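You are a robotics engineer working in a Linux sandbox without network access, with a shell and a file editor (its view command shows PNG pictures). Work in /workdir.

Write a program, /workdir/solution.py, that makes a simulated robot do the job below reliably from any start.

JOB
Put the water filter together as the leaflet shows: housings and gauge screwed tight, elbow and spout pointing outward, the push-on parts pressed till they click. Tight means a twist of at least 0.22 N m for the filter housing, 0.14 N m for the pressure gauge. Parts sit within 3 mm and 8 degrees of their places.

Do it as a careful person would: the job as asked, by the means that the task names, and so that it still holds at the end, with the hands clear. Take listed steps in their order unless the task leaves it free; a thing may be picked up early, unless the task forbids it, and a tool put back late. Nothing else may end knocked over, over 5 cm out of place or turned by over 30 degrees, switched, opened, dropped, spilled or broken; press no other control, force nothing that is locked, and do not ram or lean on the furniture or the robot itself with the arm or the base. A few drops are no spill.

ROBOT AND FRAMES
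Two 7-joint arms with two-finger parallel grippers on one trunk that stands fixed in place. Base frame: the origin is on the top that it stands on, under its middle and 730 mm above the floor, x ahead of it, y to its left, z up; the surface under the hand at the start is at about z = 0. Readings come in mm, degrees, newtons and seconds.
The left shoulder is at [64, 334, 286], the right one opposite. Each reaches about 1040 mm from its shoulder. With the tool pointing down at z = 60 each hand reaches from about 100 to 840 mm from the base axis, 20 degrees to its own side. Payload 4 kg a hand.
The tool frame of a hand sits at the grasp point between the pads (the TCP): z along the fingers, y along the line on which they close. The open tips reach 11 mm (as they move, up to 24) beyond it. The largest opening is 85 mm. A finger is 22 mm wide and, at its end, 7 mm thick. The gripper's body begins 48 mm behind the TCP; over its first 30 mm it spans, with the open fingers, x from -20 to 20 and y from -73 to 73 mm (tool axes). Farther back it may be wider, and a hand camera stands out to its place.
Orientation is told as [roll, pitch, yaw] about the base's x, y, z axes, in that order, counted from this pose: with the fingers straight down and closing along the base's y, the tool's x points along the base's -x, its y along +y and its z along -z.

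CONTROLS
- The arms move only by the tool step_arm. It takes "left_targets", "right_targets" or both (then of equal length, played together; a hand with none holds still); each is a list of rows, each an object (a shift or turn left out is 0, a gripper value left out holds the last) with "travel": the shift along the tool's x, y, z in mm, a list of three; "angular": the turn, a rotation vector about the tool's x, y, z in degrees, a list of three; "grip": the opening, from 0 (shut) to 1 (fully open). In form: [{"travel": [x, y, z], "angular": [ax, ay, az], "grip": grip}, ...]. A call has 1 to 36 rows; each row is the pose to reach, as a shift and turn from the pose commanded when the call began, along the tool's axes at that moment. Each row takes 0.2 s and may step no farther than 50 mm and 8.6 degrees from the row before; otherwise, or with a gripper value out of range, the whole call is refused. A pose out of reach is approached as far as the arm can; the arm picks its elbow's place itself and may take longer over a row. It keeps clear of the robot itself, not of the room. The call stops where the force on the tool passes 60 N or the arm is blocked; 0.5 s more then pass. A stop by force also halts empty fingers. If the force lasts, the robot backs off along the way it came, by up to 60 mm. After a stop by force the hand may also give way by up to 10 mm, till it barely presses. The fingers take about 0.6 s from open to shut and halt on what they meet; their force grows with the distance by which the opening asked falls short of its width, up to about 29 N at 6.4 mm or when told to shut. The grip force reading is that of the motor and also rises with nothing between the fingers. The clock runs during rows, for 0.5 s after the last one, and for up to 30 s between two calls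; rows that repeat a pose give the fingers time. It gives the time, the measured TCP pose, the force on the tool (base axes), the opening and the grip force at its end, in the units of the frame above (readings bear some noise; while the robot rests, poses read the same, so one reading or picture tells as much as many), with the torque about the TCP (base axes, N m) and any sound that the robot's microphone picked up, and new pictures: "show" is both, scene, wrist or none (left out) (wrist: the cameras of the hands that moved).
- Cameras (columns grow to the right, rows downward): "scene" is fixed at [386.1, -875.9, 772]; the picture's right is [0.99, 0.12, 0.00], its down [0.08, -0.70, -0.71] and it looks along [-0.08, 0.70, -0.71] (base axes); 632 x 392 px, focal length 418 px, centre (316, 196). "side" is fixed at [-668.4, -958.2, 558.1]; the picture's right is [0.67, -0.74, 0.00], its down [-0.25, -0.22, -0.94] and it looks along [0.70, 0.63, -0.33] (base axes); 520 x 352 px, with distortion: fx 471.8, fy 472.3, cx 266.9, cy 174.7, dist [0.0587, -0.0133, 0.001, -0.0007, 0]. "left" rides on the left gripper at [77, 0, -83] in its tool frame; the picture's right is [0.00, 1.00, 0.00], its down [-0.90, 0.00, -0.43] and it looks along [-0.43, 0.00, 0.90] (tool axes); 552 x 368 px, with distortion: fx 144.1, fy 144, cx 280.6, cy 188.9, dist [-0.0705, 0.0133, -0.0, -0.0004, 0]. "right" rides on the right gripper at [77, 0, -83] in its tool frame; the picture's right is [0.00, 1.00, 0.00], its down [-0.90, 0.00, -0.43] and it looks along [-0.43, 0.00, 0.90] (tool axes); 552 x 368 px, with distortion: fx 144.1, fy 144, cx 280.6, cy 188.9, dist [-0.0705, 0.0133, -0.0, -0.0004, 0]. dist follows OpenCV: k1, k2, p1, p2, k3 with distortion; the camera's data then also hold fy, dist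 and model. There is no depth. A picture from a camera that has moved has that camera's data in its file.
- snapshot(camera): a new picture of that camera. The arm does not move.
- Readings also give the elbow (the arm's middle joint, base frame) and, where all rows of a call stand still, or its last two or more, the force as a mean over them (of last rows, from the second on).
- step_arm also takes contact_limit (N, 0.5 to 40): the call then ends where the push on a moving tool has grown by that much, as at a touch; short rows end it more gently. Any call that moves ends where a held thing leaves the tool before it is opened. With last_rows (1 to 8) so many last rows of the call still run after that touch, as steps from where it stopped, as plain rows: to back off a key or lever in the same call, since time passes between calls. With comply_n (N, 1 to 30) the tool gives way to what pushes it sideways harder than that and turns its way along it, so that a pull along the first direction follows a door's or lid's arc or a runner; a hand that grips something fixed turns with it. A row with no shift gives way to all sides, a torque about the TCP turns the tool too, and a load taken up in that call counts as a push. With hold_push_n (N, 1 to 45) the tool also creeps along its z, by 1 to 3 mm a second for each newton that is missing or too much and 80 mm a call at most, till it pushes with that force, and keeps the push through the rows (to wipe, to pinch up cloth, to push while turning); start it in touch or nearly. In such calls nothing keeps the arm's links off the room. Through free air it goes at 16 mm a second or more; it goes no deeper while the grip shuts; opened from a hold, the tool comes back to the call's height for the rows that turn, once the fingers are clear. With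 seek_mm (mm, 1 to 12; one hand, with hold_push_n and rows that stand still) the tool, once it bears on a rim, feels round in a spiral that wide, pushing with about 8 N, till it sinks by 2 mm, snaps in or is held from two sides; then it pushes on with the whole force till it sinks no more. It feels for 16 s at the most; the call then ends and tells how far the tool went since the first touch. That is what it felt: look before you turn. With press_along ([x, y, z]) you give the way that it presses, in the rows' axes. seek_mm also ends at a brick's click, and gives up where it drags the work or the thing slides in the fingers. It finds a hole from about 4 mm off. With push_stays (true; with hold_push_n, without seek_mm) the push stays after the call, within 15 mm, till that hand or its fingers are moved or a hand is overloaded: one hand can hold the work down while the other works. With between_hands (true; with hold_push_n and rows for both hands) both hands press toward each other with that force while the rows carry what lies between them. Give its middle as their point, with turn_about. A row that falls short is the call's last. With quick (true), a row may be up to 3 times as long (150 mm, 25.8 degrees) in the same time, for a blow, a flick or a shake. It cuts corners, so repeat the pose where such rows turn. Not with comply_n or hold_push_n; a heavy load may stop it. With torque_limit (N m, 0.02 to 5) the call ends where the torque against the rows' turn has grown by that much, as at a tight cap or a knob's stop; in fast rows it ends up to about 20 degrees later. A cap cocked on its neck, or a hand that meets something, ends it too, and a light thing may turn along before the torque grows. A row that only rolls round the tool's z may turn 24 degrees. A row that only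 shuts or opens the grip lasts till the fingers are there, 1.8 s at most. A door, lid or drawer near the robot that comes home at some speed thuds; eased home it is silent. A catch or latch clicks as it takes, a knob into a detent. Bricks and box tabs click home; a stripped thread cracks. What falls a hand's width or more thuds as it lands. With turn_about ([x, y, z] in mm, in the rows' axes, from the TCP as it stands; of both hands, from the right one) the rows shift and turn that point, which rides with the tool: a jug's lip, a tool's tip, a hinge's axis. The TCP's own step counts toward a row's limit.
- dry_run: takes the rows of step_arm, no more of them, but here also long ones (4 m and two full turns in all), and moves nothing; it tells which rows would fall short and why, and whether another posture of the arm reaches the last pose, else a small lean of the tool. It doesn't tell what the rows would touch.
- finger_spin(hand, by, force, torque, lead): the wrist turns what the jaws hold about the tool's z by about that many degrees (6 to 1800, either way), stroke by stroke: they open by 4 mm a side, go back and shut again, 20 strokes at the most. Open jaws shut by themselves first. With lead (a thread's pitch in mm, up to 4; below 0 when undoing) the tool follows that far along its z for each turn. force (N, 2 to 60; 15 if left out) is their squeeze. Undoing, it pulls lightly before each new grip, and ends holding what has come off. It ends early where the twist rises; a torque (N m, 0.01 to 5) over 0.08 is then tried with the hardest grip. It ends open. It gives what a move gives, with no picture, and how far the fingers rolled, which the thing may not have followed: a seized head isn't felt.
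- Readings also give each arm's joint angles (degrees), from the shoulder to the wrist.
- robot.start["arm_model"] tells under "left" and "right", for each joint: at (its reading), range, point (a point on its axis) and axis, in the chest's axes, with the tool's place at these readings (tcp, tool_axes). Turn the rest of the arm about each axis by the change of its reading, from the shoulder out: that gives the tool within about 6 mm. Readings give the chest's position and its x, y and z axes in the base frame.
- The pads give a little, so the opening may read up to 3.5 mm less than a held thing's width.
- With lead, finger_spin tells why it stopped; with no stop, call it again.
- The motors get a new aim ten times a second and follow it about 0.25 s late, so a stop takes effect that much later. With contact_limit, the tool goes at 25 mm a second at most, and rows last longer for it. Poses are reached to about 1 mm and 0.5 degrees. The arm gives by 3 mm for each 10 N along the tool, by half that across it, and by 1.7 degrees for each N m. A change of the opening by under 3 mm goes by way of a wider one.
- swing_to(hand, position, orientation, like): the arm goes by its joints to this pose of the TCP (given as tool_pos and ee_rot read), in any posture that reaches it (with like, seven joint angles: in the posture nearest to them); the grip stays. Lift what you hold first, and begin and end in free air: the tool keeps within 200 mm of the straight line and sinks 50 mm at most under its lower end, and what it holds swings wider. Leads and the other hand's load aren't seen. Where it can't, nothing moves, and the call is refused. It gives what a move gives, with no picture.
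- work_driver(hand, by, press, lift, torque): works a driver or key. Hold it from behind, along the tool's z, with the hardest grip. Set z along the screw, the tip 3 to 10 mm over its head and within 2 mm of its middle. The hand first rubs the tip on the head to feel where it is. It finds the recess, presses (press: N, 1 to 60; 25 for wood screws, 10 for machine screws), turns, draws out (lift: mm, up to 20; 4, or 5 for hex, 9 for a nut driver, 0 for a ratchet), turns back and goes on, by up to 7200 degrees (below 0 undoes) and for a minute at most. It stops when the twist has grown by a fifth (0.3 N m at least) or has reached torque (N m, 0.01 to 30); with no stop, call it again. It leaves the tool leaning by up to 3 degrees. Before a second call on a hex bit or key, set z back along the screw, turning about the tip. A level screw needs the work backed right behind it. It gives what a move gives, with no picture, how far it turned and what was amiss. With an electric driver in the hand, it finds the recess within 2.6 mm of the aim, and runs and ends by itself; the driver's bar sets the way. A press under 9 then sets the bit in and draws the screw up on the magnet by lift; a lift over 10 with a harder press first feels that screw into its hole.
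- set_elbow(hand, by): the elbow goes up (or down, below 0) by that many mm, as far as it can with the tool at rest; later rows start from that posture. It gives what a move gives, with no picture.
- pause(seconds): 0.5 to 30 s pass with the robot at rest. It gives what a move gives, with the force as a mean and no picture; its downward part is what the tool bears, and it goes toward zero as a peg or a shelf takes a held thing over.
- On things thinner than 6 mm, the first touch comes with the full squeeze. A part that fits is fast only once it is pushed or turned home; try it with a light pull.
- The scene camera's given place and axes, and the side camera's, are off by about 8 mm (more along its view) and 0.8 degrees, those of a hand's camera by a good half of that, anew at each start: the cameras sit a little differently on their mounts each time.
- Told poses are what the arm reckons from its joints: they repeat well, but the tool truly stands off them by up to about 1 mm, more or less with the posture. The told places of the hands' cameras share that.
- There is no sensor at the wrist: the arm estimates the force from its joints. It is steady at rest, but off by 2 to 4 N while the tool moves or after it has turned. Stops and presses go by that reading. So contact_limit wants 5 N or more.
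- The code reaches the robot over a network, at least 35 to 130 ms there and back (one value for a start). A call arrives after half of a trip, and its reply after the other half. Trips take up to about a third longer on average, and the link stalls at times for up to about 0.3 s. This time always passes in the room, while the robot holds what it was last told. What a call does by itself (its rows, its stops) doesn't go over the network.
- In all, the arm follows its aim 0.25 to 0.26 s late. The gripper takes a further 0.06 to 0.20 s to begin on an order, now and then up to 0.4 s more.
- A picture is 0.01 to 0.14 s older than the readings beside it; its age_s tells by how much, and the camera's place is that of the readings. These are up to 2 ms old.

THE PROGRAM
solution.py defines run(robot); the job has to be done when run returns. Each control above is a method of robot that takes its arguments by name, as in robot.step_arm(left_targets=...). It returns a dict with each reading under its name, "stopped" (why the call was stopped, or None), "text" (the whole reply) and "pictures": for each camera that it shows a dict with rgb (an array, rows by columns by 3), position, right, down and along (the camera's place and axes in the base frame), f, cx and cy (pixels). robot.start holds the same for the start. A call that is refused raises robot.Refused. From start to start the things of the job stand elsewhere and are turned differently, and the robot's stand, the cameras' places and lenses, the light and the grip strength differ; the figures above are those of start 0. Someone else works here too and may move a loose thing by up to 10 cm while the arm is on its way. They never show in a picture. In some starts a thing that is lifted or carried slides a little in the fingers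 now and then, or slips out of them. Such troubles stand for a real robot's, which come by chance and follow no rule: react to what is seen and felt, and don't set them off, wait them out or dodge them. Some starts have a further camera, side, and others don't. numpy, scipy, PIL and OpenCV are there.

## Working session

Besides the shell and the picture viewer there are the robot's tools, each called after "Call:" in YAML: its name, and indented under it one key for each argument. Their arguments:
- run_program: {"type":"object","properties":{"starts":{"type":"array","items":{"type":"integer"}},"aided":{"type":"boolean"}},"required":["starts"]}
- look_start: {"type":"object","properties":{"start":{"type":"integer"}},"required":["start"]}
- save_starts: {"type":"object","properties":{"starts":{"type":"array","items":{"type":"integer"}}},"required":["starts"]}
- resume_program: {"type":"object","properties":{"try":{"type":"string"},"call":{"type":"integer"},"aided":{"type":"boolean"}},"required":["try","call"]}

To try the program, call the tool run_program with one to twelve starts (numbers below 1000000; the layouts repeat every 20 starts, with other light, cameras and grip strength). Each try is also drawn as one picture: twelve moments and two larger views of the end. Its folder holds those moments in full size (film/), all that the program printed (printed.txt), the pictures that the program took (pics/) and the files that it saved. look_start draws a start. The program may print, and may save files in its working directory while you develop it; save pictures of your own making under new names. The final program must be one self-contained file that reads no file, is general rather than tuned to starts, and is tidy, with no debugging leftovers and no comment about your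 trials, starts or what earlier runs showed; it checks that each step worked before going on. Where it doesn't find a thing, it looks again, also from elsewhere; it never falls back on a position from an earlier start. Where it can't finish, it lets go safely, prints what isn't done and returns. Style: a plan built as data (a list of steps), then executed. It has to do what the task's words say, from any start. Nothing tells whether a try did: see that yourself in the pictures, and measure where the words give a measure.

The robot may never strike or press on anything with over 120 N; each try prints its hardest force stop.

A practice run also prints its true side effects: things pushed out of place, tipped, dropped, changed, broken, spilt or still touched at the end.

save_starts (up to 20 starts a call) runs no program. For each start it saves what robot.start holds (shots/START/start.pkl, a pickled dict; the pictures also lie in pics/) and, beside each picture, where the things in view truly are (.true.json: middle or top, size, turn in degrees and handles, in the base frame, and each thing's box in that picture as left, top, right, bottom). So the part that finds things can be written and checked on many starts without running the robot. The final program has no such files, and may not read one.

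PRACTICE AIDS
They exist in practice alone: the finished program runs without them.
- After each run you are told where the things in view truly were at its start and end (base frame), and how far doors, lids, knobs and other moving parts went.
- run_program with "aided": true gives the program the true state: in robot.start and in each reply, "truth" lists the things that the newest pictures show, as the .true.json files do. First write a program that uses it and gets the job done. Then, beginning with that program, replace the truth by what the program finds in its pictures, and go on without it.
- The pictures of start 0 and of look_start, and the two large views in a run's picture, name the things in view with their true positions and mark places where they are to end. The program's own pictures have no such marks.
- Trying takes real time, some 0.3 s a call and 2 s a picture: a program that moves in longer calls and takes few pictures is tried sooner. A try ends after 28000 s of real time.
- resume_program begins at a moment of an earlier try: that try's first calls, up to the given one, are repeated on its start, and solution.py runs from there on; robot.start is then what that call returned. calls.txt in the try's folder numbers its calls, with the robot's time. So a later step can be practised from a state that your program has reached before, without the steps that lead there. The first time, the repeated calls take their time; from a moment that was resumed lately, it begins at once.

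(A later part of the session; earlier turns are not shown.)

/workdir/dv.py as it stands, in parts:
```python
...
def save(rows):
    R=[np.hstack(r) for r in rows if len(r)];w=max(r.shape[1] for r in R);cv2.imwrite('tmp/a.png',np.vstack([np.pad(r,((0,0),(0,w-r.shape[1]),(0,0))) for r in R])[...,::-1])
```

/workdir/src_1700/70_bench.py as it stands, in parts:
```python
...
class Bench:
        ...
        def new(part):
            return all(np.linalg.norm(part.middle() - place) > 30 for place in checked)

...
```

Call:
run_program:
  starts: [150,151,152,153,154,155,156,157,158,159,160,165]

```text
start 150: the program ran to its end; ended at 1782 s after 906 calls; force stops 0; side effects: none; picture: runs/039_start150/film.png
truly, at the start (base frame, mm): filter base middle [255.0, -120.0, 28.0], turned -90.0 degrees; sealing ring middle [196.0, 233.0, 19.0], turned 93.0 degrees; white cartridge middle [323.0, 61.0, 49.0], turned 99.0 degrees; centering cap middle [400.0, -132.0, 8.0], turned -65.0 degrees; sealing ring middle [200.0, 153.0, 19.0], turned 93.0 degrees; black cartridge middle [312.0, 311.0, 49.0], turned 64.0 degrees; centering cap middle [327.0, 146.0, 8.0], turned -162.0 degrees; sealing ring middle [203.0, 73.0, 19.0], turned 93.0 degrees; green cartridge middle [428.0, 88.0, 49.0], turned -177.0 degrees; centering cap middle [98.0, 27.0, 8.0], turned -31.0 degrees; inlet screen middle [338.0, -440.0, 12.0], turned -180.0 degrees; spout collar middle [139.0, -193.0, 4.0], turned -164.0 degrees; filter housing middle [303.0, -338.0, 62.0], turned -55.0 degrees; filter housing middle [502.0, -547.0, 62.0], turned -59.0 degrees; filter housing middle [27.0, -503.0, 62.0], turned -35.0 degrees; inlet elbow middle [154.0, -418.0, 20.0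], turned 80.0 degrees
truly, at the end (base frame, mm): filter base middle [253.0, -120.0, 28.0], turned -90.0 degrees; sealing ring middle [282.0, -205.0, 28.0], turned 64.0 degrees; white cartridge middle [284.0, -36.0, 90.0], turned 86.0 degrees; centering cap middle [284.0, -36.0, 139.0], turned -51.0 degrees; sealing ring middle [284.0, -34.0, 28.0], turned 92.0 degrees; black cartridge middle [283.0, -120.0, 90.0], turned -1.0 degrees; centering cap middle [283.0, -120.0, 139.0], turned 179.0 degrees; sealing ring middle [283.0, -119.0, 28.0], turned 102.0 degrees; green cartridge middle [282.0, -205.0, 90.0], turned 153.0 degrees; centering cap middle [282.0, -204.0, 139.0], turned -51.0 degrees; inlet screen middle [209.0, -3.0, 38.0], turned -140.0 degrees; spout collar middle [206.0, -235.0, 30.0], turned -114.0 degrees; filter housing middle [284.0, -35.0, 92.0], turned 66.0 degrees; filter housing middle [283.0, -120.0, 92.0], turned 105.0 degrees; filter housing middle [282.0, -205.0, 92.0], turned 154.0 degrees; inlet elbow middle [208.0, 6.0, 46.0], turned -90.0 degrees

start 151: the program ran to its end; ended at 1473 s after 776 calls; force stops 0; side effects: none; picture: runs/039_start151/film.png
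truly, at the start (base frame, mm): filter base middle [255.0, 148.0, 28.0], turned -88.0 degrees; sealing ring middle [200.0, 532.0, 19.0], turned 91.0 degrees; white cartridge middle [311.0, 354.0, 49.0], turned -124.0 degrees; centering cap middle [114.0, 131.0, 8.0], turned 161.0 degrees; sealing ring middle [201.0, 452.0, 19.0], turned 91.0 degrees; black cartridge middle [441.0, 454.0, 49.0], turned -72.0 degrees; centering cap middle [422.0, 607.0, 8.0], turned -93.0 degrees; sealing ring middle [203.0, 372.0, 19.0], turned 91.0 degrees; green cartridge middle [399.0, 241.0, 49.0], turned 119.0 degrees; centering cap middle [427.0, 354.0, 8.0], turned 89.0 degrees; inlet screen middle [88.0, 71.0, 12.0], turned -83.0 degrees; spout collar middle [126.0, -156.0, 4.0], turned -143.0 degrees; filter housing middle [334.0, -62.0, 62.0], turned -93.0 degrees; filter housing middle [400.0, 135.0, 62.0], turned -110.0 degrees; filter housing middle [135.0, -52.0, 62.0], turned 83.0 degrees; inlet elbow middle [32.0, -167.0, 20.0], turned -7.0 degrees
truly, at the end (base frame, mm): filter base middle [254.0, 149.0, 28.0], turned -89.0 degrees; sealing ring middle [283.0, 235.0, 28.0], turned 11.0 degrees; white cartridge middle [282.0, 234.0, 90.0], turned -163.0 degrees; centering cap middle [286.0, 66.0, 139.0], turned 153.0 degrees; sealing ring middle [284.0, 150.0, 28.0], turned 1.0 degrees; black cartridge middle [285.0, 150.0, 90.0], turned 99.0 degrees; green cartridge middle [286.0, 65.0, 90.0], turned 110.0 degrees; centering cap middle [284.0, 150.0, 139.0], turned 102.0 degrees; inlet screen middle [206.0, 265.0, 38.0], turned -142.0 degrees; spout collar middle [211.0, 32.0, 30.0], turned 49.0 degrees; filter housing middle [284.0, 150.0, 92.0], turned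 -1.0 degrees; filter housing middle [283.0, 235.0, 92.0], turned 8.0 degrees; filter housing middle [286.0, 65.0, 92.0], turned 125.0 degrees; inlet elbow middle [205.0, 274.0, 46.0], turned -88.0 degrees; pressure gauge middle [207.0, 208.0, 43.0], turned -94.0 degrees; month marker middle [208.0, 148.0, 33.0], turned 57.0 degrees

start 152: the program ran to its end; ended at 2818 s after 1164 calls; force stops 0; side effects: none; picture: runs/039_start152/film.png
truly, at the start (base frame, mm): filter base middle [246.0, 484.0, 28.0], turned -89.0 degrees; sealing ring middle [229.0, 849.0, 19.0], turned 97.0 degrees; white cartridge middle [393.0, 522.0, 49.0], turned 11.0 degrees; centering cap middle [71.0, 559.0, 8.0], turned 119.0 degrees; sealing ring middle [239.0, 769.0, 19.0], turned 97.0 degrees; black cartridge middle [422.0, 838.0, 49.0], turned -92.0 degrees; centering cap middle [345.0, 757.0, 8.0], turned 35.0 degrees; sealing ring middle [249.0, 690.0, 19.0], turned 97.0 degrees; green cartridge middle [66.0, 849.0, 49.0], turned -61.0 degrees; centering cap middle [523.0, 518.0, 8.0], turned 157.0 degrees; inlet screen middle [102.0, 492.0, 12.0], turned -107.0 degrees; spout collar middle [350.0, 281.0, 4.0], turned -93.0 degrees; filter housing middle [340.0, 150.0, 62.0], turned -27.0 degrees; filter housing middle [498.0, 126.0, 62.0], turned 122.0 degrees; filter housing middle [348.0, 60.0, 62.0], turned -75.0 degrees; inlet elbow middle [414.0, 439.0, 20.0], turned 164.0 degrees
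truly, at the end (base frame, mm): filter base middle [365.0, 481.0, 28.0], turned -92.0 degrees; sealing ring middle [392.0, 395.0, 28.0], turned -14.0 degrees; white cartridge middle [398.0, 565.0, 90.0], turned 19.0 degrees; centering cap middle [395.0, 480.0, 139.0], turned 50.0 degrees; sealing ring middle [395.0, 479.0, 28.0], turned 93.0 degrees; black cartridge middle [395.0, 480.0, 90.0], turned -133.0 degrees; centering cap middle [392.0, 395.0, 139.0], turned -138.0 degrees; sealing ring middle [398.0, 564.0, 28.0], turned 95.0 degrees; green cartridge middle [393.0, 395.0, 90.0], turned 3.0 degrees; centering cap middle [398.0, 565.0, 139.0], turned 176.0 degrees; inlet screen middle [322.0, 599.0, 38.0], turned -82.0 degrees; spout collar middle [315.0, 367.0, 30.0], turned 35.0 degrees; filter housing middle [398.0, 565.0, 92.0], turned 137.0 degrees; filter housing middle [392.0, 395.0, 92.0], turned -84.0 degrees; filter housing middle [395.0, 480.0, 92.0], turned 85.0 degrees; inlet elbow middle [323.0, 607.0, 46.0], turned -91.0 degrees
Stopped: the spout is out of reach. Not done: spout

start 153: the program ran to its end; ended at 1532 s after 809 calls; force stops 0; side effects: none; picture: runs/039_start153/film.png
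truly, at the start (base frame, mm): filter base middle [334.0, 128.0, 28.0], turned 177.0 degrees; sealing ring middle [212.0, 446.0, 19.0], turned 90.0 degrees; white cartridge middle [340.0, 429.0, 49.0], turned 176.0 degrees; centering cap middle [397.0, 308.0, 8.0], turned -93.0 degrees; sealing ring middle [212.0, 366.0, 19.0], turned 90.0 degrees; black cartridge middle [105.0, 568.0, 49.0], turned -36.0 degrees; centering cap middle [406.0, 416.0, 8.0], turned -171.0 degrees; sealing ring middle [212.0, 286.0, 19.0], turned 90.0 degrees; green cartridge middle [108.0, 135.0, 49.0], turned -88.0 degrees; centering cap middle [336.0, 548.0, 8.0], turned -169.0 degrees; inlet screen middle [68.0, -78.0, 12.0], turned -32.0 degrees; spout collar middle [154.0, -377.0, 4.0], turned -161.0 degrees; filter housing middle [228.0, -46.0, 62.0], turned -62.0 degrees; filter housing middle [505.0, -334.0, 62.0], turned 129.0 degrees; filter housing middle [0.0, -119.0, 62.0], turned 12.0 degrees; inlet elbow middle [382.0, -34.0, 20.0], turned -84.0 degrees
truly, at the end (base frame, mm): filter base middle [333.0, 126.0, 28.0], turned 177.0 degrees; sealing ring middle [417.0, 92.0, 28.0], turned -4.0 degrees; white cartridge middle [417.0, 92.0, 90.0], turned 122.0 degrees; centering cap middle [332.0, 96.0, 139.0], turned -117.0 degrees; sealing ring middle [247.0, 101.0, 28.0], turned -1.0 degrees; black cartridge middle [332.0, 96.0, 90.0], turned -159.0 degrees; centering cap middle [247.0, 102.0, 139.0], turned 68.0 degrees; sealing ring middle [331.0, 97.0, 28.0], turned -11.0 degrees; green cartridge middle [247.0, 101.0, 90.0], turned -161.0 degrees; centering cap middle [417.0, 93.0, 139.0], turned 118.0 degrees; inlet screen middle [452.0, 166.0, 38.0], turned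 -18.0 degrees; spout collar middle [220.0, 179.0, 30.0], turned 9.0 degrees; filter housing middle [416.0, 92.0, 92.0], turned 43.0 degrees; filter housing middle [332.0, 97.0, 92.0], turned -178.0 degrees; filter housing middle [247.0, 101.0, 92.0], turned 12.0 degrees; inlet elbow middle [461.0, 165.0, 46.0], turned 176.0 degrees

start 154: the program ran to its end; ended at 1258 s after 731 calls; force stops 0; side effects: none; picture: runs/039_start154/film.png
truly, at the start (base frame, mm): filter base middle [240.0, -464.0, 28.0], turned 91.0 degrees; sealing ring middle [193.0, -866.0, 19.0], turned -90.0 degrees; white cartridge middle [388.0, -555.0, 49.0], turned 104.0 degrees; centering cap middle [67.0, -685.0, 8.0], turned 124.0 degrees; sealing ring middle [193.0, -786.0, 19.0], turned -90.0 degrees; black cartridge middle [455.0, -806.0, 49.0], turned 91.0 degrees; centering cap middle [406.0, -708.0, 8.0], turned 100.0 degrees; sealing ring middle [193.0, -706.0, 19.0], turned -90.0 degrees; green cartridge middle [112.0, -755.0, 49.0], turned 171.0 degrees; centering cap middle [287.0, -962.0, 8.0], turned -122.0 degrees; inlet screen middle [253.0, -277.0, 12.0], turned -165.0 degrees; spout collar middle [154.0, -6.0, 4.0], turned -157.0 degrees; filter housing middle [416.0, -347.0, 62.0], turned -75.0 degrees; filter housing middle [112.0, -240.0, 62.0], turned -7.0 degrees; filter housing middle [205.0, -154.0, 62.0], turned 121.0 degrees; inlet elbow middle [100.0, -444.0, 20.0], turned -129.0 degrees
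truly, at the end (base frame, mm): filter base middle [239.0, -463.0, 28.0], turned 91.0 degrees; sealing ring middle [209.0, -549.0, 28.0], turned -88.0 degrees; white cartridge middle [211.0, -549.0, 90.0], turned 75.0 degrees; centering cap middle [208.0, -379.0, 139.0], turned 133.0 degrees; sealing ring middle [207.0, -379.0, 28.0], turned 94.0 degrees; black cartridge middle [209.0, -464.0, 90.0], turned 102.0 degrees; centering cap middle [209.0, -464.0, 139.0], turned 110.0 degrees; sealing ring middle [209.0, -464.0, 28.0], turned -109.0 degrees; green cartridge middle [207.0, -379.0, 90.0], turned -149.0 degrees; centering cap middle [211.0, -549.0, 139.0], turned -112.0 degrees; inlet screen middle [287.0, -579.0, 38.0], turned 115.0 degrees; spout collar middle [283.0, -346.0, 30.0], turned -156.0 degrees; filter housing middle [209.0, -464.0, 92.0], turned -117.0 degrees; filter housing middle [208.0, -379.0, 92.0], turned -6.0 degrees; filter housing middle [210.0, -549.0, 92.0], turned 144.0 degrees; inlet elbow middle [287.0, -588.0, 46.0], turned 92.0 degrees

start 155: the program ran to its end; ended at 1370 s after 783 calls; force stops 0; side effects: none; picture: runs/039_start155/film.png
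truly, at the start (base frame, mm): filter base middle [213.0, 571.0, 28.0], turned -83.0 degrees; sealing ring middle [212.0, 946.0, 19.0], turned 90.0 degrees; white cartridge middle [444.0, 985.0, 49.0], turned 112.0 degrees; centering cap middle [308.0, 1022.0, 8.0], turned 4.0 degrees; sealing ring middle [212.0, 866.0, 19.0], turned 90.0 degrees; black cartridge middle [398.0, 790.0, 49.0], turned -128.0 degrees; centering cap middle [319.0, 783.0, 8.0], turned -54.0 degrees; sealing ring middle [212.0, 786.0, 19.0], turned 90.0 degrees; green cartridge middle [348.0, 697.0, 49.0], turned -178.0 degrees; centering cap middle [325.0, 897.0, 8.0], turned 142.0 degrees; inlet screen middle [441.0, 177.0, 12.0], turned 53.0 degrees; spout collar middle [398.0, 341.0, 4.0], turned 95.0 degrees; filter housing middle [363.0, 493.0, 62.0], turned -88.0 degrees; filter housing middle [498.0, 451.0, 62.0], turned 118.0 degrees; filter housing middle [288.0, 370.0, 62.0], turned -162.0 degrees; inlet elbow middle [207.0, 286.0, 20.0], turned 63.0 degrees
truly, at the end (base frame, mm): filter base middle [303.0, 567.0, 28.0], turned -90.0 degrees; sealing ring middle [332.0, 483.0, 28.0], turned 109.0 degrees; white cartridge middle [333.0, 652.0, 90.0], turned 103.0 degrees; centering cap middle [332.0, 483.0, 139.0], turned -36.0 degrees; sealing ring middle [333.0, 566.0, 28.0], turned 99.0 degrees; black cartridge middle [333.0, 568.0, 90.0], turned -139.0 degrees; centering cap middle [333.0, 652.0, 139.0], turned -65.0 degrees; sealing ring middle [334.0, 652.0, 28.0], turned 90.0 degrees; green cartridge middle [332.0, 483.0, 90.0], turned 172.0 degrees; centering cap middle [333.0, 568.0, 139.0], turned 121.0 degrees; spout collar middle [256.0, 452.0, 30.0], turned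 77.0 degrees; filter housing middle [333.0, 567.0, 92.0], turned 5.0 degrees; filter housing middle [332.0, 482.0, 92.0], turned -128.0 degrees; filter housing middle [333.0, 652.0, 92.0], turned -34.0 degrees; inlet elbow middle [257.0, 693.0, 46.0], turned -90.0 degrees; pressure gauge middle [257.0, 627.0, 43.0], turned -62.0 degrees

start 156: the program ran to its end; ended at 1331 s after 761 calls; force stops 0; side effects: none; picture: runs/039_start156/film.png
truly, at the start (base frame, mm): filter base middle [246.0, 644.0, 28.0], turned 3.0 degrees; sealing ring middle [205.0, 941.0, 19.0], turned 92.0 degrees; white cartridge middle [369.0, 1049.0, 49.0], turned 60.0 degrees; centering cap middle [330.0, 772.0, 8.0], turned 86.0 degrees; sealing ring middle [209.0, 861.0, 19.0], turned 92.0 degrees; black cartridge middle [295.0, 975.0, 49.0], turned -151.0 degrees; centering cap middle [450.0, 811.0, 8.0], turned -36.0 degrees; sealing ring middle [212.0, 781.0, 19.0], turned 92.0 degrees; green cartridge middle [339.0, 875.0, 49.0], turned -60.0 degrees; centering cap middle [443.0, 689.0, 8.0], turned 29.0 degrees; inlet screen middle [381.0, 536.0, 12.0], turned 73.0 degrees; spout collar middle [94.0, 216.0, 4.0], turned 105.0 degrees; filter housing middle [282.0, 468.0, 62.0], turned 164.0 degrees; filter housing middle [279.0, 338.0, 62.0], turned 54.0 degrees; filter housing middle [146.0, 424.0, 62.0], turned -60.0 degrees; inlet elbow middle [262.0, 239.0, 20.0], turned -61.0 degrees
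truly, at the end (base frame, mm): filter base middle [245.0, 644.0, 28.0], turned 3.0 degrees; sealing ring middle [328.0, 678.0, 28.0], turned 155.0 degrees; white cartridge middle [159.0, 671.0, 90.0], turned 92.0 degrees; centering cap middle [159.0, 670.0, 139.0], turned 68.0 degrees; sealing ring middle [245.0, 674.0, 28.0], turned 95.0 degrees; black cartridge middle [244.0, 674.0, 90.0], turned -168.0 degrees; centering cap middle [330.0, 678.0, 139.0], turned 126.0 degrees; sealing ring middle [159.0, 671.0, 28.0], turned 103.0 degrees; green cartridge middle [329.0, 678.0, 90.0], turned -69.0 degrees; centering cap middle [244.0, 674.0, 139.0], turned 120.0 degrees; inlet screen middle [131.0, 594.0, 38.0], turned 116.0 degrees; spout collar middle [364.0, 603.0, 30.0], turned 127.0 degrees; filter housing middle [159.0, 670.0, 92.0], turned -25.0 degrees; filter housing middle [244.0, 674.0, 92.0], turned 109.0 degrees; filter housing middle [329.0, 678.0, 92.0], turned 128.0 degrees; inlet elbow middle [122.0, 593.0, 46.0], turned 2.0 degrees

start 157: the program ran to its end; ended at 1526 s after 875 calls; force stops 0; side effects: none; picture: runs/039_start157/film.png
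truly, at the start (base frame, mm): filter base middle [238.0, 265.0, 28.0], turned -87.0 degrees; sealing ring middle [216.0, 643.0, 19.0], turned 90.0 degrees; white cartridge middle [304.0, 575.0, 49.0], turned -161.0 degrees; centering cap middle [64.0, 439.0, 8.0], turned -72.0 degrees; sealing ring middle [216.0, 563.0, 19.0], turned 90.0 degrees; black cartridge middle [424.0, 420.0, 49.0], turned -69.0 degrees; centering cap middle [131.0, 546.0, 8.0], turned 162.0 degrees; sealing ring middle [215.0, 483.0, 19.0], turned 90.0 degrees; green cartridge middle [459.0, 300.0, 49.0], turned -108.0 degrees; centering cap middle [396.0, 642.0, 8.0], turned 123.0 degrees; inlet screen middle [362.0, -129.0, 12.0], turned -38.0 degrees; spout collar middle [188.0, -182.0, 4.0], turned -88.0 degrees; filter housing middle [137.0, -68.0, 62.0], turned 149.0 degrees; filter housing middle [515.0, 186.0, 62.0], turned 102.0 degrees; filter housing middle [324.0, 22.0, 62.0], turned 108.0 degrees; inlet elbow middle [408.0, 218.0, 20.0], turned -105.0 degrees
truly, at the end (base frame, mm): filter base middle [277.0, 195.0, 28.0], turned -90.0 degrees; sealing ring middle [307.0, 194.0, 28.0], turned -121.0 degrees; white cartridge middle [307.0, 279.0, 90.0], turned 149.0 degrees; centering cap middle [307.0, 110.0, 139.0], turned 125.0 degrees; sealing ring middle [307.0, 280.0, 28.0], turned 9.0 degrees; black cartridge middle [307.0, 194.0, 90.0], turned -149.0 degrees; centering cap middle [307.0, 279.0, 139.0], turned 93.0 degrees; sealing ring middle [307.0, 109.0, 28.0], turned 30.0 degrees; green cartridge middle [307.0, 110.0, 90.0], turned -149.0 degrees; inlet screen middle [231.0, 311.0, 38.0], turned -81.0 degrees; spout collar middle [231.0, 79.0, 30.0],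 turned 173.0 degrees; filter housing middle [307.0, 194.0, 92.0], turned -148.0 degrees; filter housing middle [307.0, 109.0, 92.0], turned 25.0 degrees; filter housing middle [307.0, 279.0, 92.0], turned -106.0 degrees; inlet elbow middle [231.0, 320.0, 46.0], turned -89.0 degrees; pressure gauge middle [231.0, 255.0, 43.0], turned -35.0 degrees

start 158: the program ran to its end; ended at 1411 s after 803 calls; force stops 0; side effects: none; picture: runs/039_start158/film.png
truly, at the start (base frame, mm): filter base middle [243.0, 367.0, 28.0], turned -88.0 degrees; sealing ring middle [104.0, 713.0, 19.0], turned 89.0 degrees; white cartridge middle [411.0, 425.0, 49.0], turned 104.0 degrees; centering cap middle [321.0, 659.0, 8.0], turned 142.0 degrees; sealing ring middle [103.0, 633.0, 19.0], turned 89.0 degrees; black cartridge middle [339.0, 758.0, 49.0], turned -65.0 degrees; centering cap middle [393.0, 627.0, 8.0], turned -82.0 degrees; sealing ring middle [101.0, 553.0, 19.0], turned 89.0 degrees; green cartridge middle [274.0, 567.0, 49.0], turned -170.0 degrees; centering cap middle [276.0, 929.0, 8.0], turned -110.0 degrees; inlet screen middle [154.0, -1.0, 12.0], turned 26.0 degrees; spout collar middle [55.0, 166.0, 4.0], turned 14.0 degrees; filter housing middle [393.0, 279.0, 62.0], turned -56.0 degrees; filter housing middle [564.0, 210.0, 62.0], turned 56.0 degrees; filter housing middle [237.0, 26.0, 62.0], turned -141.0 degrees; inlet elbow middle [420.0, 362.0, 20.0], turned 96.0 degrees
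truly, at the end (base frame, mm): filter base middle [406.0, 292.0, 28.0], turned -95.0 degrees; sealing ring middle [442.0, 374.0, 28.0], turned -95.0 degrees; white cartridge middle [442.0, 374.0, 90.0], turned 109.0 degrees; centering cap middle [442.0, 374.0, 139.0], turned 118.0 degrees; sealing ring middle [436.0, 289.0, 28.0], turned -6.0 degrees; black cartridge middle [435.0, 290.0, 90.0], turned -170.0 degrees; centering cap middle [435.0, 290.0, 139.0], turned -158.0 degrees; sealing ring middle [428.0, 205.0, 28.0], turned 25.0 degrees; green cartridge middle [428.0, 206.0, 90.0], turned 94.0 degrees; centering cap middle [428.0, 206.0, 139.0], turned 125.0 degrees; inlet screen middle [371.0, 412.0, 38.0], turned 91.0 degrees; spout collar middle [350.0, 181.0, 30.0], turned -11.0 degrees; filter housing middle [435.0, 290.0, 92.0], turned -94.0 degrees; filter housing middle [428.0, 205.0, 92.0], turned 35.0 degrees; filter housing middle [443.0, 374.0, 92.0], turned 27.0 degrees; inlet elbow middle [371.0, 421.0, 46.0], turned -95.0 degrees

start 159: the program ran to its end; ended at 1808 s after 1056 calls; force stops 0; side effects: none; picture: runs/039_start159/film.png
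truly, at the start (base frame, mm): filter base middle [255.0, 180.0, 28.0], turned -90.0 degrees; sealing ring middle [233.0, 540.0, 19.0], turned 87.0 degrees; white cartridge middle [318.0, 452.0, 49.0], turned -82.0 degrees; centering cap middle [44.0, 453.0, 8.0], turned -76.0 degrees; sealing ring middle [229.0, 460.0, 19.0], turned 87.0 degrees; black cartridge middle [270.0, 724.0, 49.0], turned -151.0 degrees; centering cap middle [387.0, 148.0, 8.0], turned -146.0 degrees; sealing ring middle [225.0, 380.0, 19.0], turned 87.0 degrees; green cartridge middle [25.0, 244.0, 49.0], turned 93.0 degrees; centering cap middle [433.0, 224.0, 8.0], turned -111.0 degrees; inlet screen middle [354.0, -100.0, 12.0], turned 104.0 degrees; spout collar middle [320.0, -17.0, 4.0], turned -130.0 degrees; filter housing middle [421.0, -21.0, 62.0], turned 82.0 degrees; filter housing middle [221.0, -179.0, 62.0], turned 62.0 degrees; filter housing middle [458.0, -273.0, 62.0], turned -113.0 degrees; inlet elbow middle [478.0, 153.0, 20.0], turned -28.0 degrees
truly, at the end (base frame, mm): filter base middle [268.0, 182.0, 28.0], turned -90.0 degrees; sealing ring middle [298.0, 267.0, 28.0], turned 17.0 degrees; white cartridge middle [298.0, 267.0, 90.0], turned -134.0 degrees; centering cap middle [297.0, 97.0, 139.0], turned 174.0 degrees; sealing ring middle [298.0, 181.0, 28.0], turned 6.0 degrees; black cartridge middle [298.0, 182.0, 90.0], turned -131.0 degrees; centering cap middle [297.0, 182.0, 139.0], turned -160.0 degrees; sealing ring middle [298.0, 97.0, 28.0], turned 46.0 degrees; green cartridge middle [297.0, 97.0, 90.0], turned 153.0 degrees; centering cap middle [298.0, 267.0, 139.0], turned -102.0 degrees; inlet screen middle [222.0, 298.0, 38.0],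 turned 84.0 degrees; spout collar middle [222.0, 66.0, 30.0], turned -109.0 degrees; filter housing middle [298.0, 267.0, 92.0], turned -127.0 degrees; filter housing middle [298.0, 97.0, 92.0], turned 143.0 degrees; filter housing middle [298.0, 182.0, 92.0], turned 0.0 degrees; inlet elbow middle [222.0, 307.0, 46.0], turned -89.0 degrees

start 160: the program ran to its end; ended at 1506 s after 798 calls; force stops 0; side effects: none; picture: runs/039_start160/film.png
truly, at the start (base frame, mm): filter base middle [283.0, -129.0, 28.0], turned -90.0 degrees; sealing ring middle [210.0, 235.0, 19.0], turned 89.0 degrees; white cartridge middle [369.0, 322.0, 49.0], turned 127.0 degrees; centering cap middle [125.0, 163.0, 8.0], turned 114.0 degrees; sealing ring middle [209.0, 155.0, 19.0], turned 89.0 degrees; black cartridge middle [385.0, 141.0, 49.0], turned 9.0 degrees; centering cap middle [294.0, 266.0, 8.0], turned -4.0 degrees; sealing ring middle [208.0, 75.0, 19.0], turned 89.0 degrees; green cartridge middle [360.0, 73.0, 49.0], turned -62.0 degrees; centering cap middle [289.0, 63.0, 8.0], turned 12.0 degrees; inlet screen middle [434.0, -252.0, 12.0], turned 129.0 degrees; spout collar middle [351.0, -431.0, 4.0], turned 11.0 degrees; filter housing middle [507.0, -293.0, 62.0], turned -7.0 degrees; filter housing middle [554.0, -407.0, 62.0], turned 14.0 degrees; filter housing middle [128.0, -529.0, 62.0], turned -110.0 degrees; inlet elbow middle [183.0, -391.0, 20.0], turned -178.0 degrees
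truly, at the end (base frame, mm): filter base middle [280.0, -129.0, 28.0], turned -91.0 degrees; sealing ring middle [310.0, -214.0, 28.0], turned 68.0 degrees; white cartridge middle [311.0, -45.0, 90.0], turned 66.0 degrees; centering cap middle [309.0, -214.0, 139.0], turned 4.0 degrees; sealing ring middle [310.0, -130.0, 28.0], turned 109.0 degrees; black cartridge middle [311.0, -129.0, 90.0], turned -11.0 degrees; centering cap middle [311.0, -45.0, 139.0], turned -24.0 degrees; sealing ring middle [311.0, -44.0, 28.0], turned 90.0 degrees; green cartridge middle [310.0, -214.0, 90.0], turned -83.0 degrees; centering cap middle [310.0, -128.0, 139.0], turned -68.0 degrees; inlet screen middle [236.0, -12.0, 38.0], turned 139.0 degrees; spout collar middle [234.0, -244.0, 30.0], turned 82.0 degrees; filter housing middle [310.0, -214.0, 92.0], turned 119.0 degrees; filter housing middle [311.0, -44.0, 92.0], turned 162.0 degrees; filter housing middle [310.0, -129.0, 92.0], turned 87.0 degrees; inlet elbow middle [236.0, -3.0, 46.0], turned -90.0 degrees

start 165: the program ran to its end; ended at 1843 s after 891 calls; force stops 0; side effects: none; picture: runs/039_start165/film.png
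truly, at the start (base frame, mm): filter base middle [255.0, 30.0, 28.0], turned -90.0 degrees; sealing ring middle [207.0, 444.0, 19.0], turned 88.0 degrees; white cartridge middle [96.0, 65.0, 49.0], turned 74.0 degrees; centering cap middle [16.0, 134.0, 8.0], turned -120.0 degrees; sealing ring middle [204.0, 364.0, 19.0], turned 88.0 degrees; black cartridge middle [353.0, 236.0, 49.0], turned 93.0 degrees; centering cap middle [444.0, 42.0, 8.0], turned 173.0 degrees; sealing ring middle [201.0, 285.0, 19.0], turned 88.0 degrees; green cartridge middle [447.0, -36.0, 49.0], turned -11.0 degrees; centering cap middle [316.0, 327.0, 8.0], turned 12.0 degrees; inlet screen middle [381.0, 153.0, 12.0], turned 8.0 degrees; spout collar middle [239.0, -175.0, 4.0], turned -156.0 degrees; filter housing middle [441.0, -114.0, 62.0], turned -10.0 degrees; filter housing middle [351.0, -308.0, 62.0], turned -85.0 degrees; filter housing middle [187.0, -296.0, 62.0], turned 105.0 degrees; inlet elbow middle [153.0, -156.0, 20.0], turned 143.0 degrees
truly, at the end (base frame, mm): filter base middle [254.0, 31.0, 28.0], turned -90.0 degrees; sealing ring middle [284.0, 116.0, 28.0], turned -13.0 degrees; white cartridge middle [285.0, 116.0, 90.0], turned 55.0 degrees; centering cap middle [284.0, -53.0, 139.0], turned -170.0 degrees; sealing ring middle [284.0, -54.0, 28.0], turned 24.0 degrees; black cartridge middle [284.0, 31.0, 90.0], turned 92.0 degrees; centering cap middle [285.0, 31.0, 139.0], turned 163.0 degrees; sealing ring middle [284.0, 31.0, 28.0], turned 179.0 degrees; green cartridge middle [285.0, -53.0, 90.0], turned -21.0 degrees; centering cap middle [285.0, 116.0, 139.0], turned -28.0 degrees; inlet screen middle [208.0, 148.0, 38.0], turned -35.0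 degrees; spout collar middle [208.0, -85.0, 30.0], turned 154.0 degrees; filter housing middle [284.0, 116.0, 92.0], turned 127.0 degrees; filter housing middle [284.0, 31.0, 92.0], turned 43.0 degrees; filter housing middle [284.0, -54.0, 92.0], turned -148.0 degrees; inlet elbow middle [208.0, 156.0, 46.0], turned -90.0 degrees
```

```bash
cd /workdir; for s in 150 151 152 153 154 155 156 157 158 159 160 165; do echo "== $s: $(cat runs/039_start$s/printed.txt | head -3) | $(ls runs/039_start$s/pics/*.png | wc -l) pics; last: $(ls runs/039_start$s/pics/*.png | tail -4 | xargs -n1 basename | tr '\n' ' ')"; done; ls runs/039_start150/film; wc -l src/*.py
```

```text
== 150:  | 163 pics; last: 946_left.png 952_left.png 954_left.png 960_left.png 
== 151:  | 133 pics; last: 810_left.png 818_left.png 820_left.png 826_left.png 
== 152: Stopped: the spout is out of reach. Not done: spout | 225 pics; last: 865_left.png 868_left.png 874_left.png 876_left.png 
== 153:  | 138 pics; last: 846_left.png 850_left.png 852_left.png 858_left.png 
== 154:  | 132 pics; last: 769_right.png 774_right.png 776_right.png 782_right.png 
== 155:  | 146 pics; last: 821_left.png 826_left.png 828_left.png 834_left.png 
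== 156:  | 135 pics; last: 802_left.png 807_left.png 809_left.png 816_left.png 
== 157:  | 148 pics; last: 911_left.png 917_left.png 919_left.png 925_left.png 
== 158:  | 142 pics; last: 839_left.png 845_left.png 847_left.png 853_left.png 
== 159:  | 153 pics; last: 929_left.png 932_left.png 938_left.png 940_left.png 
== 160:  | 137 pics; last: 834_right.png 839_right.png 841_right.png 847_right.png 
== 165:  | 151 pics; last: 930_right.png 934_right.png 936_right.png 942_right.png 
00_0s.png
01_43s.png
02_137s.png
03_198s.png
04_277s.png
05_413s.png
06_628s.png
07_865s.png
08_1127s.png
09_1317s.png
10_1543s.png
11_1782s.png
   257 src/10_geometry.py
   133 src/20_parts.py
   229 src/30_vision.py
    69 src/40_table.py
   137 src/45_finding.py
   162 src/47_fallen.py
   196 src/50_arms.py
   129 src/60_grasps.py
   343 src/70_bench.py
   530 src/80_work.py
    86 src/85_base.py
    49 src/90_run.py
  2320 total
```

View /workdir/runs/039_start152/film.png

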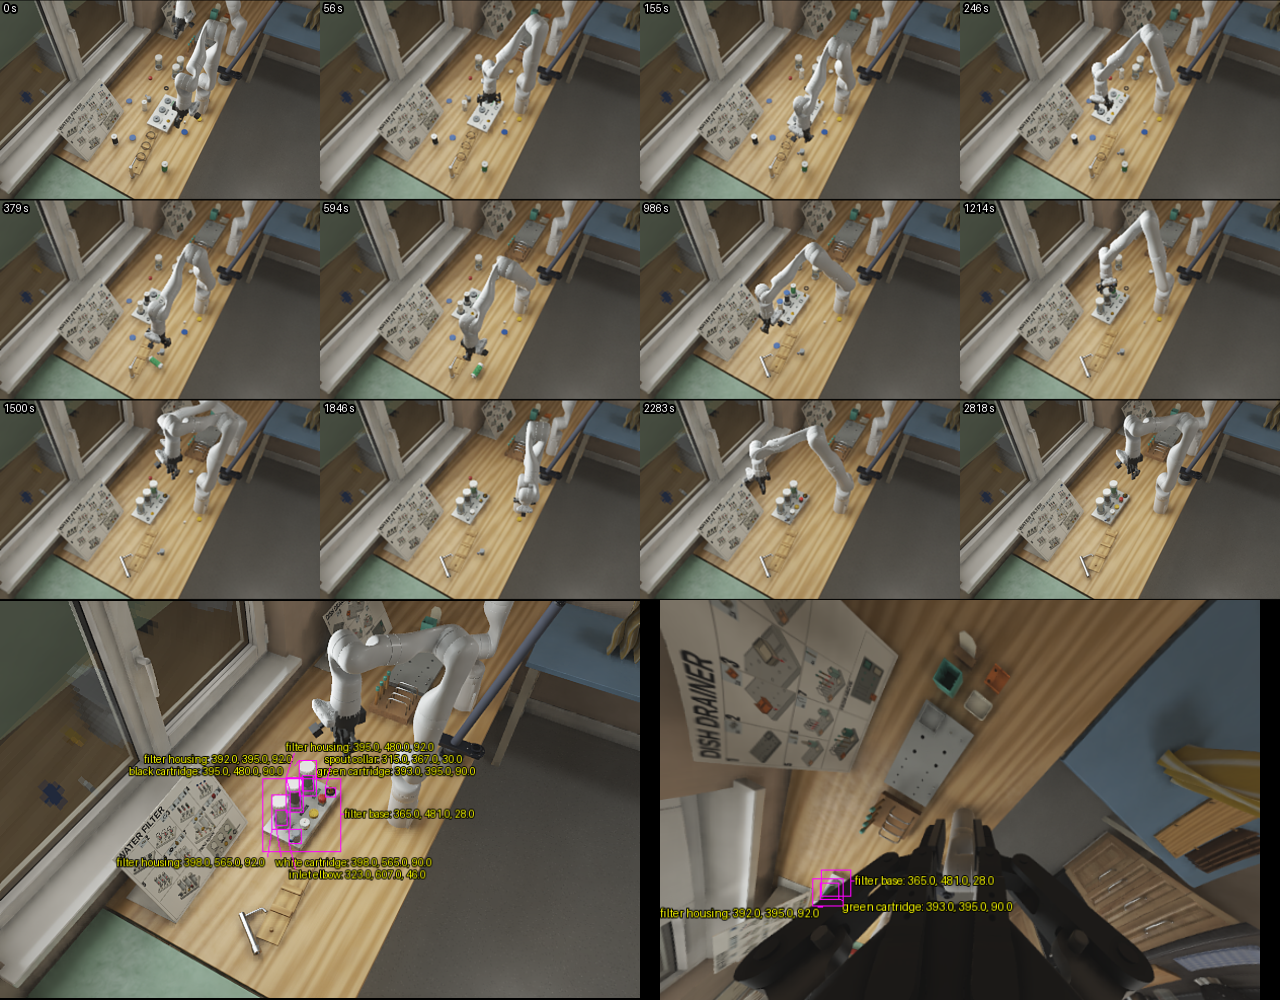

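```bash
cd /workdir; cat > /tmp/lastv.py <<'EOF'
import sys,glob,os,re
from PIL import Image, ImageDraw
def last(s,n=1):
    fs=glob.glob(f'runs/039_start{s}/pics/*.png')
    fs.sort(key=lambda f:int(os.path.basename(f).split('_')[0]))
    return fs[-n:]
S=[150,151,153,154,155,156,157,158,159,160,165]
for k in range(3):
    sub=S[k*4:k*4+4]
    W=Image.new('RGB',(1500,1000))
    for i,s in enumerate(sub):
        f=last(s)[0]
        im=Image.open(f).convert('RGB').crop((126,40,426,240)).resize((750,500),Image.LANCZOS)
        ImageDraw.Draw(im).text((5,5),f'{s} {os.path.basename(f)}',fill='yellow')
        W.paste(im,((i%2)*750,(i//2)*500))
    W.save(f'/tmp/last{k}.png')
EOF
python /tmp/lastv.py; cat src/90_run.py
```

```text
# ---------------------------------------------------------------- the job

def back_off(bench):
    """Lifts the hands clear and stands what they hold on the table."""
    for hand in bench.hands:
        if hand.held:
            hand.lift(20, pace=3)
            hand.rise()
            cost, _, pose = stopover(bench, hand.held.kind, {hand.grasp: Approach(0, 0)})
            if not np.isfinite(cost):
                raise DeadEnd(f"there is no room to put the {hand.held.kind.name} down")
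            stand_down(bench, hand, pose)
        hand.rise()


def do_next_step(bench):
    step = bench.to_do()[0]
    fit_part(bench, fetch(bench, step), step)
    bench.done.append(step)


def persist(action, bench):
    """Tries an action up to eight times, and takes stock in between."""
    for attempt in range(8):
        try:
            back_off(bench)
            if attempt:
                bench.take_stock()
            action(bench)
            return
        except (Trouble, bench.robot.Refused) as trouble:
            if isinstance(trouble, DeadEnd) or attempt == 7:
                raise


def run(robot):
    bench = Bench(robot)
    try:
        bench.set_up()
        persist(place_base, bench)
        while bench.to_do():
            persist(do_next_step, bench)
    except (Trouble, robot.Refused) as trouble:
        print(f"Stopped: {trouble}. Not done:", ", ".join(step.kind.name for step in bench.to_do()))
    with suppress(Trouble, robot.Refused):
        back_off(bench)
    for hand in bench.hands:
        with suppress(Trouble, robot.Refused):
            hand.park()
```

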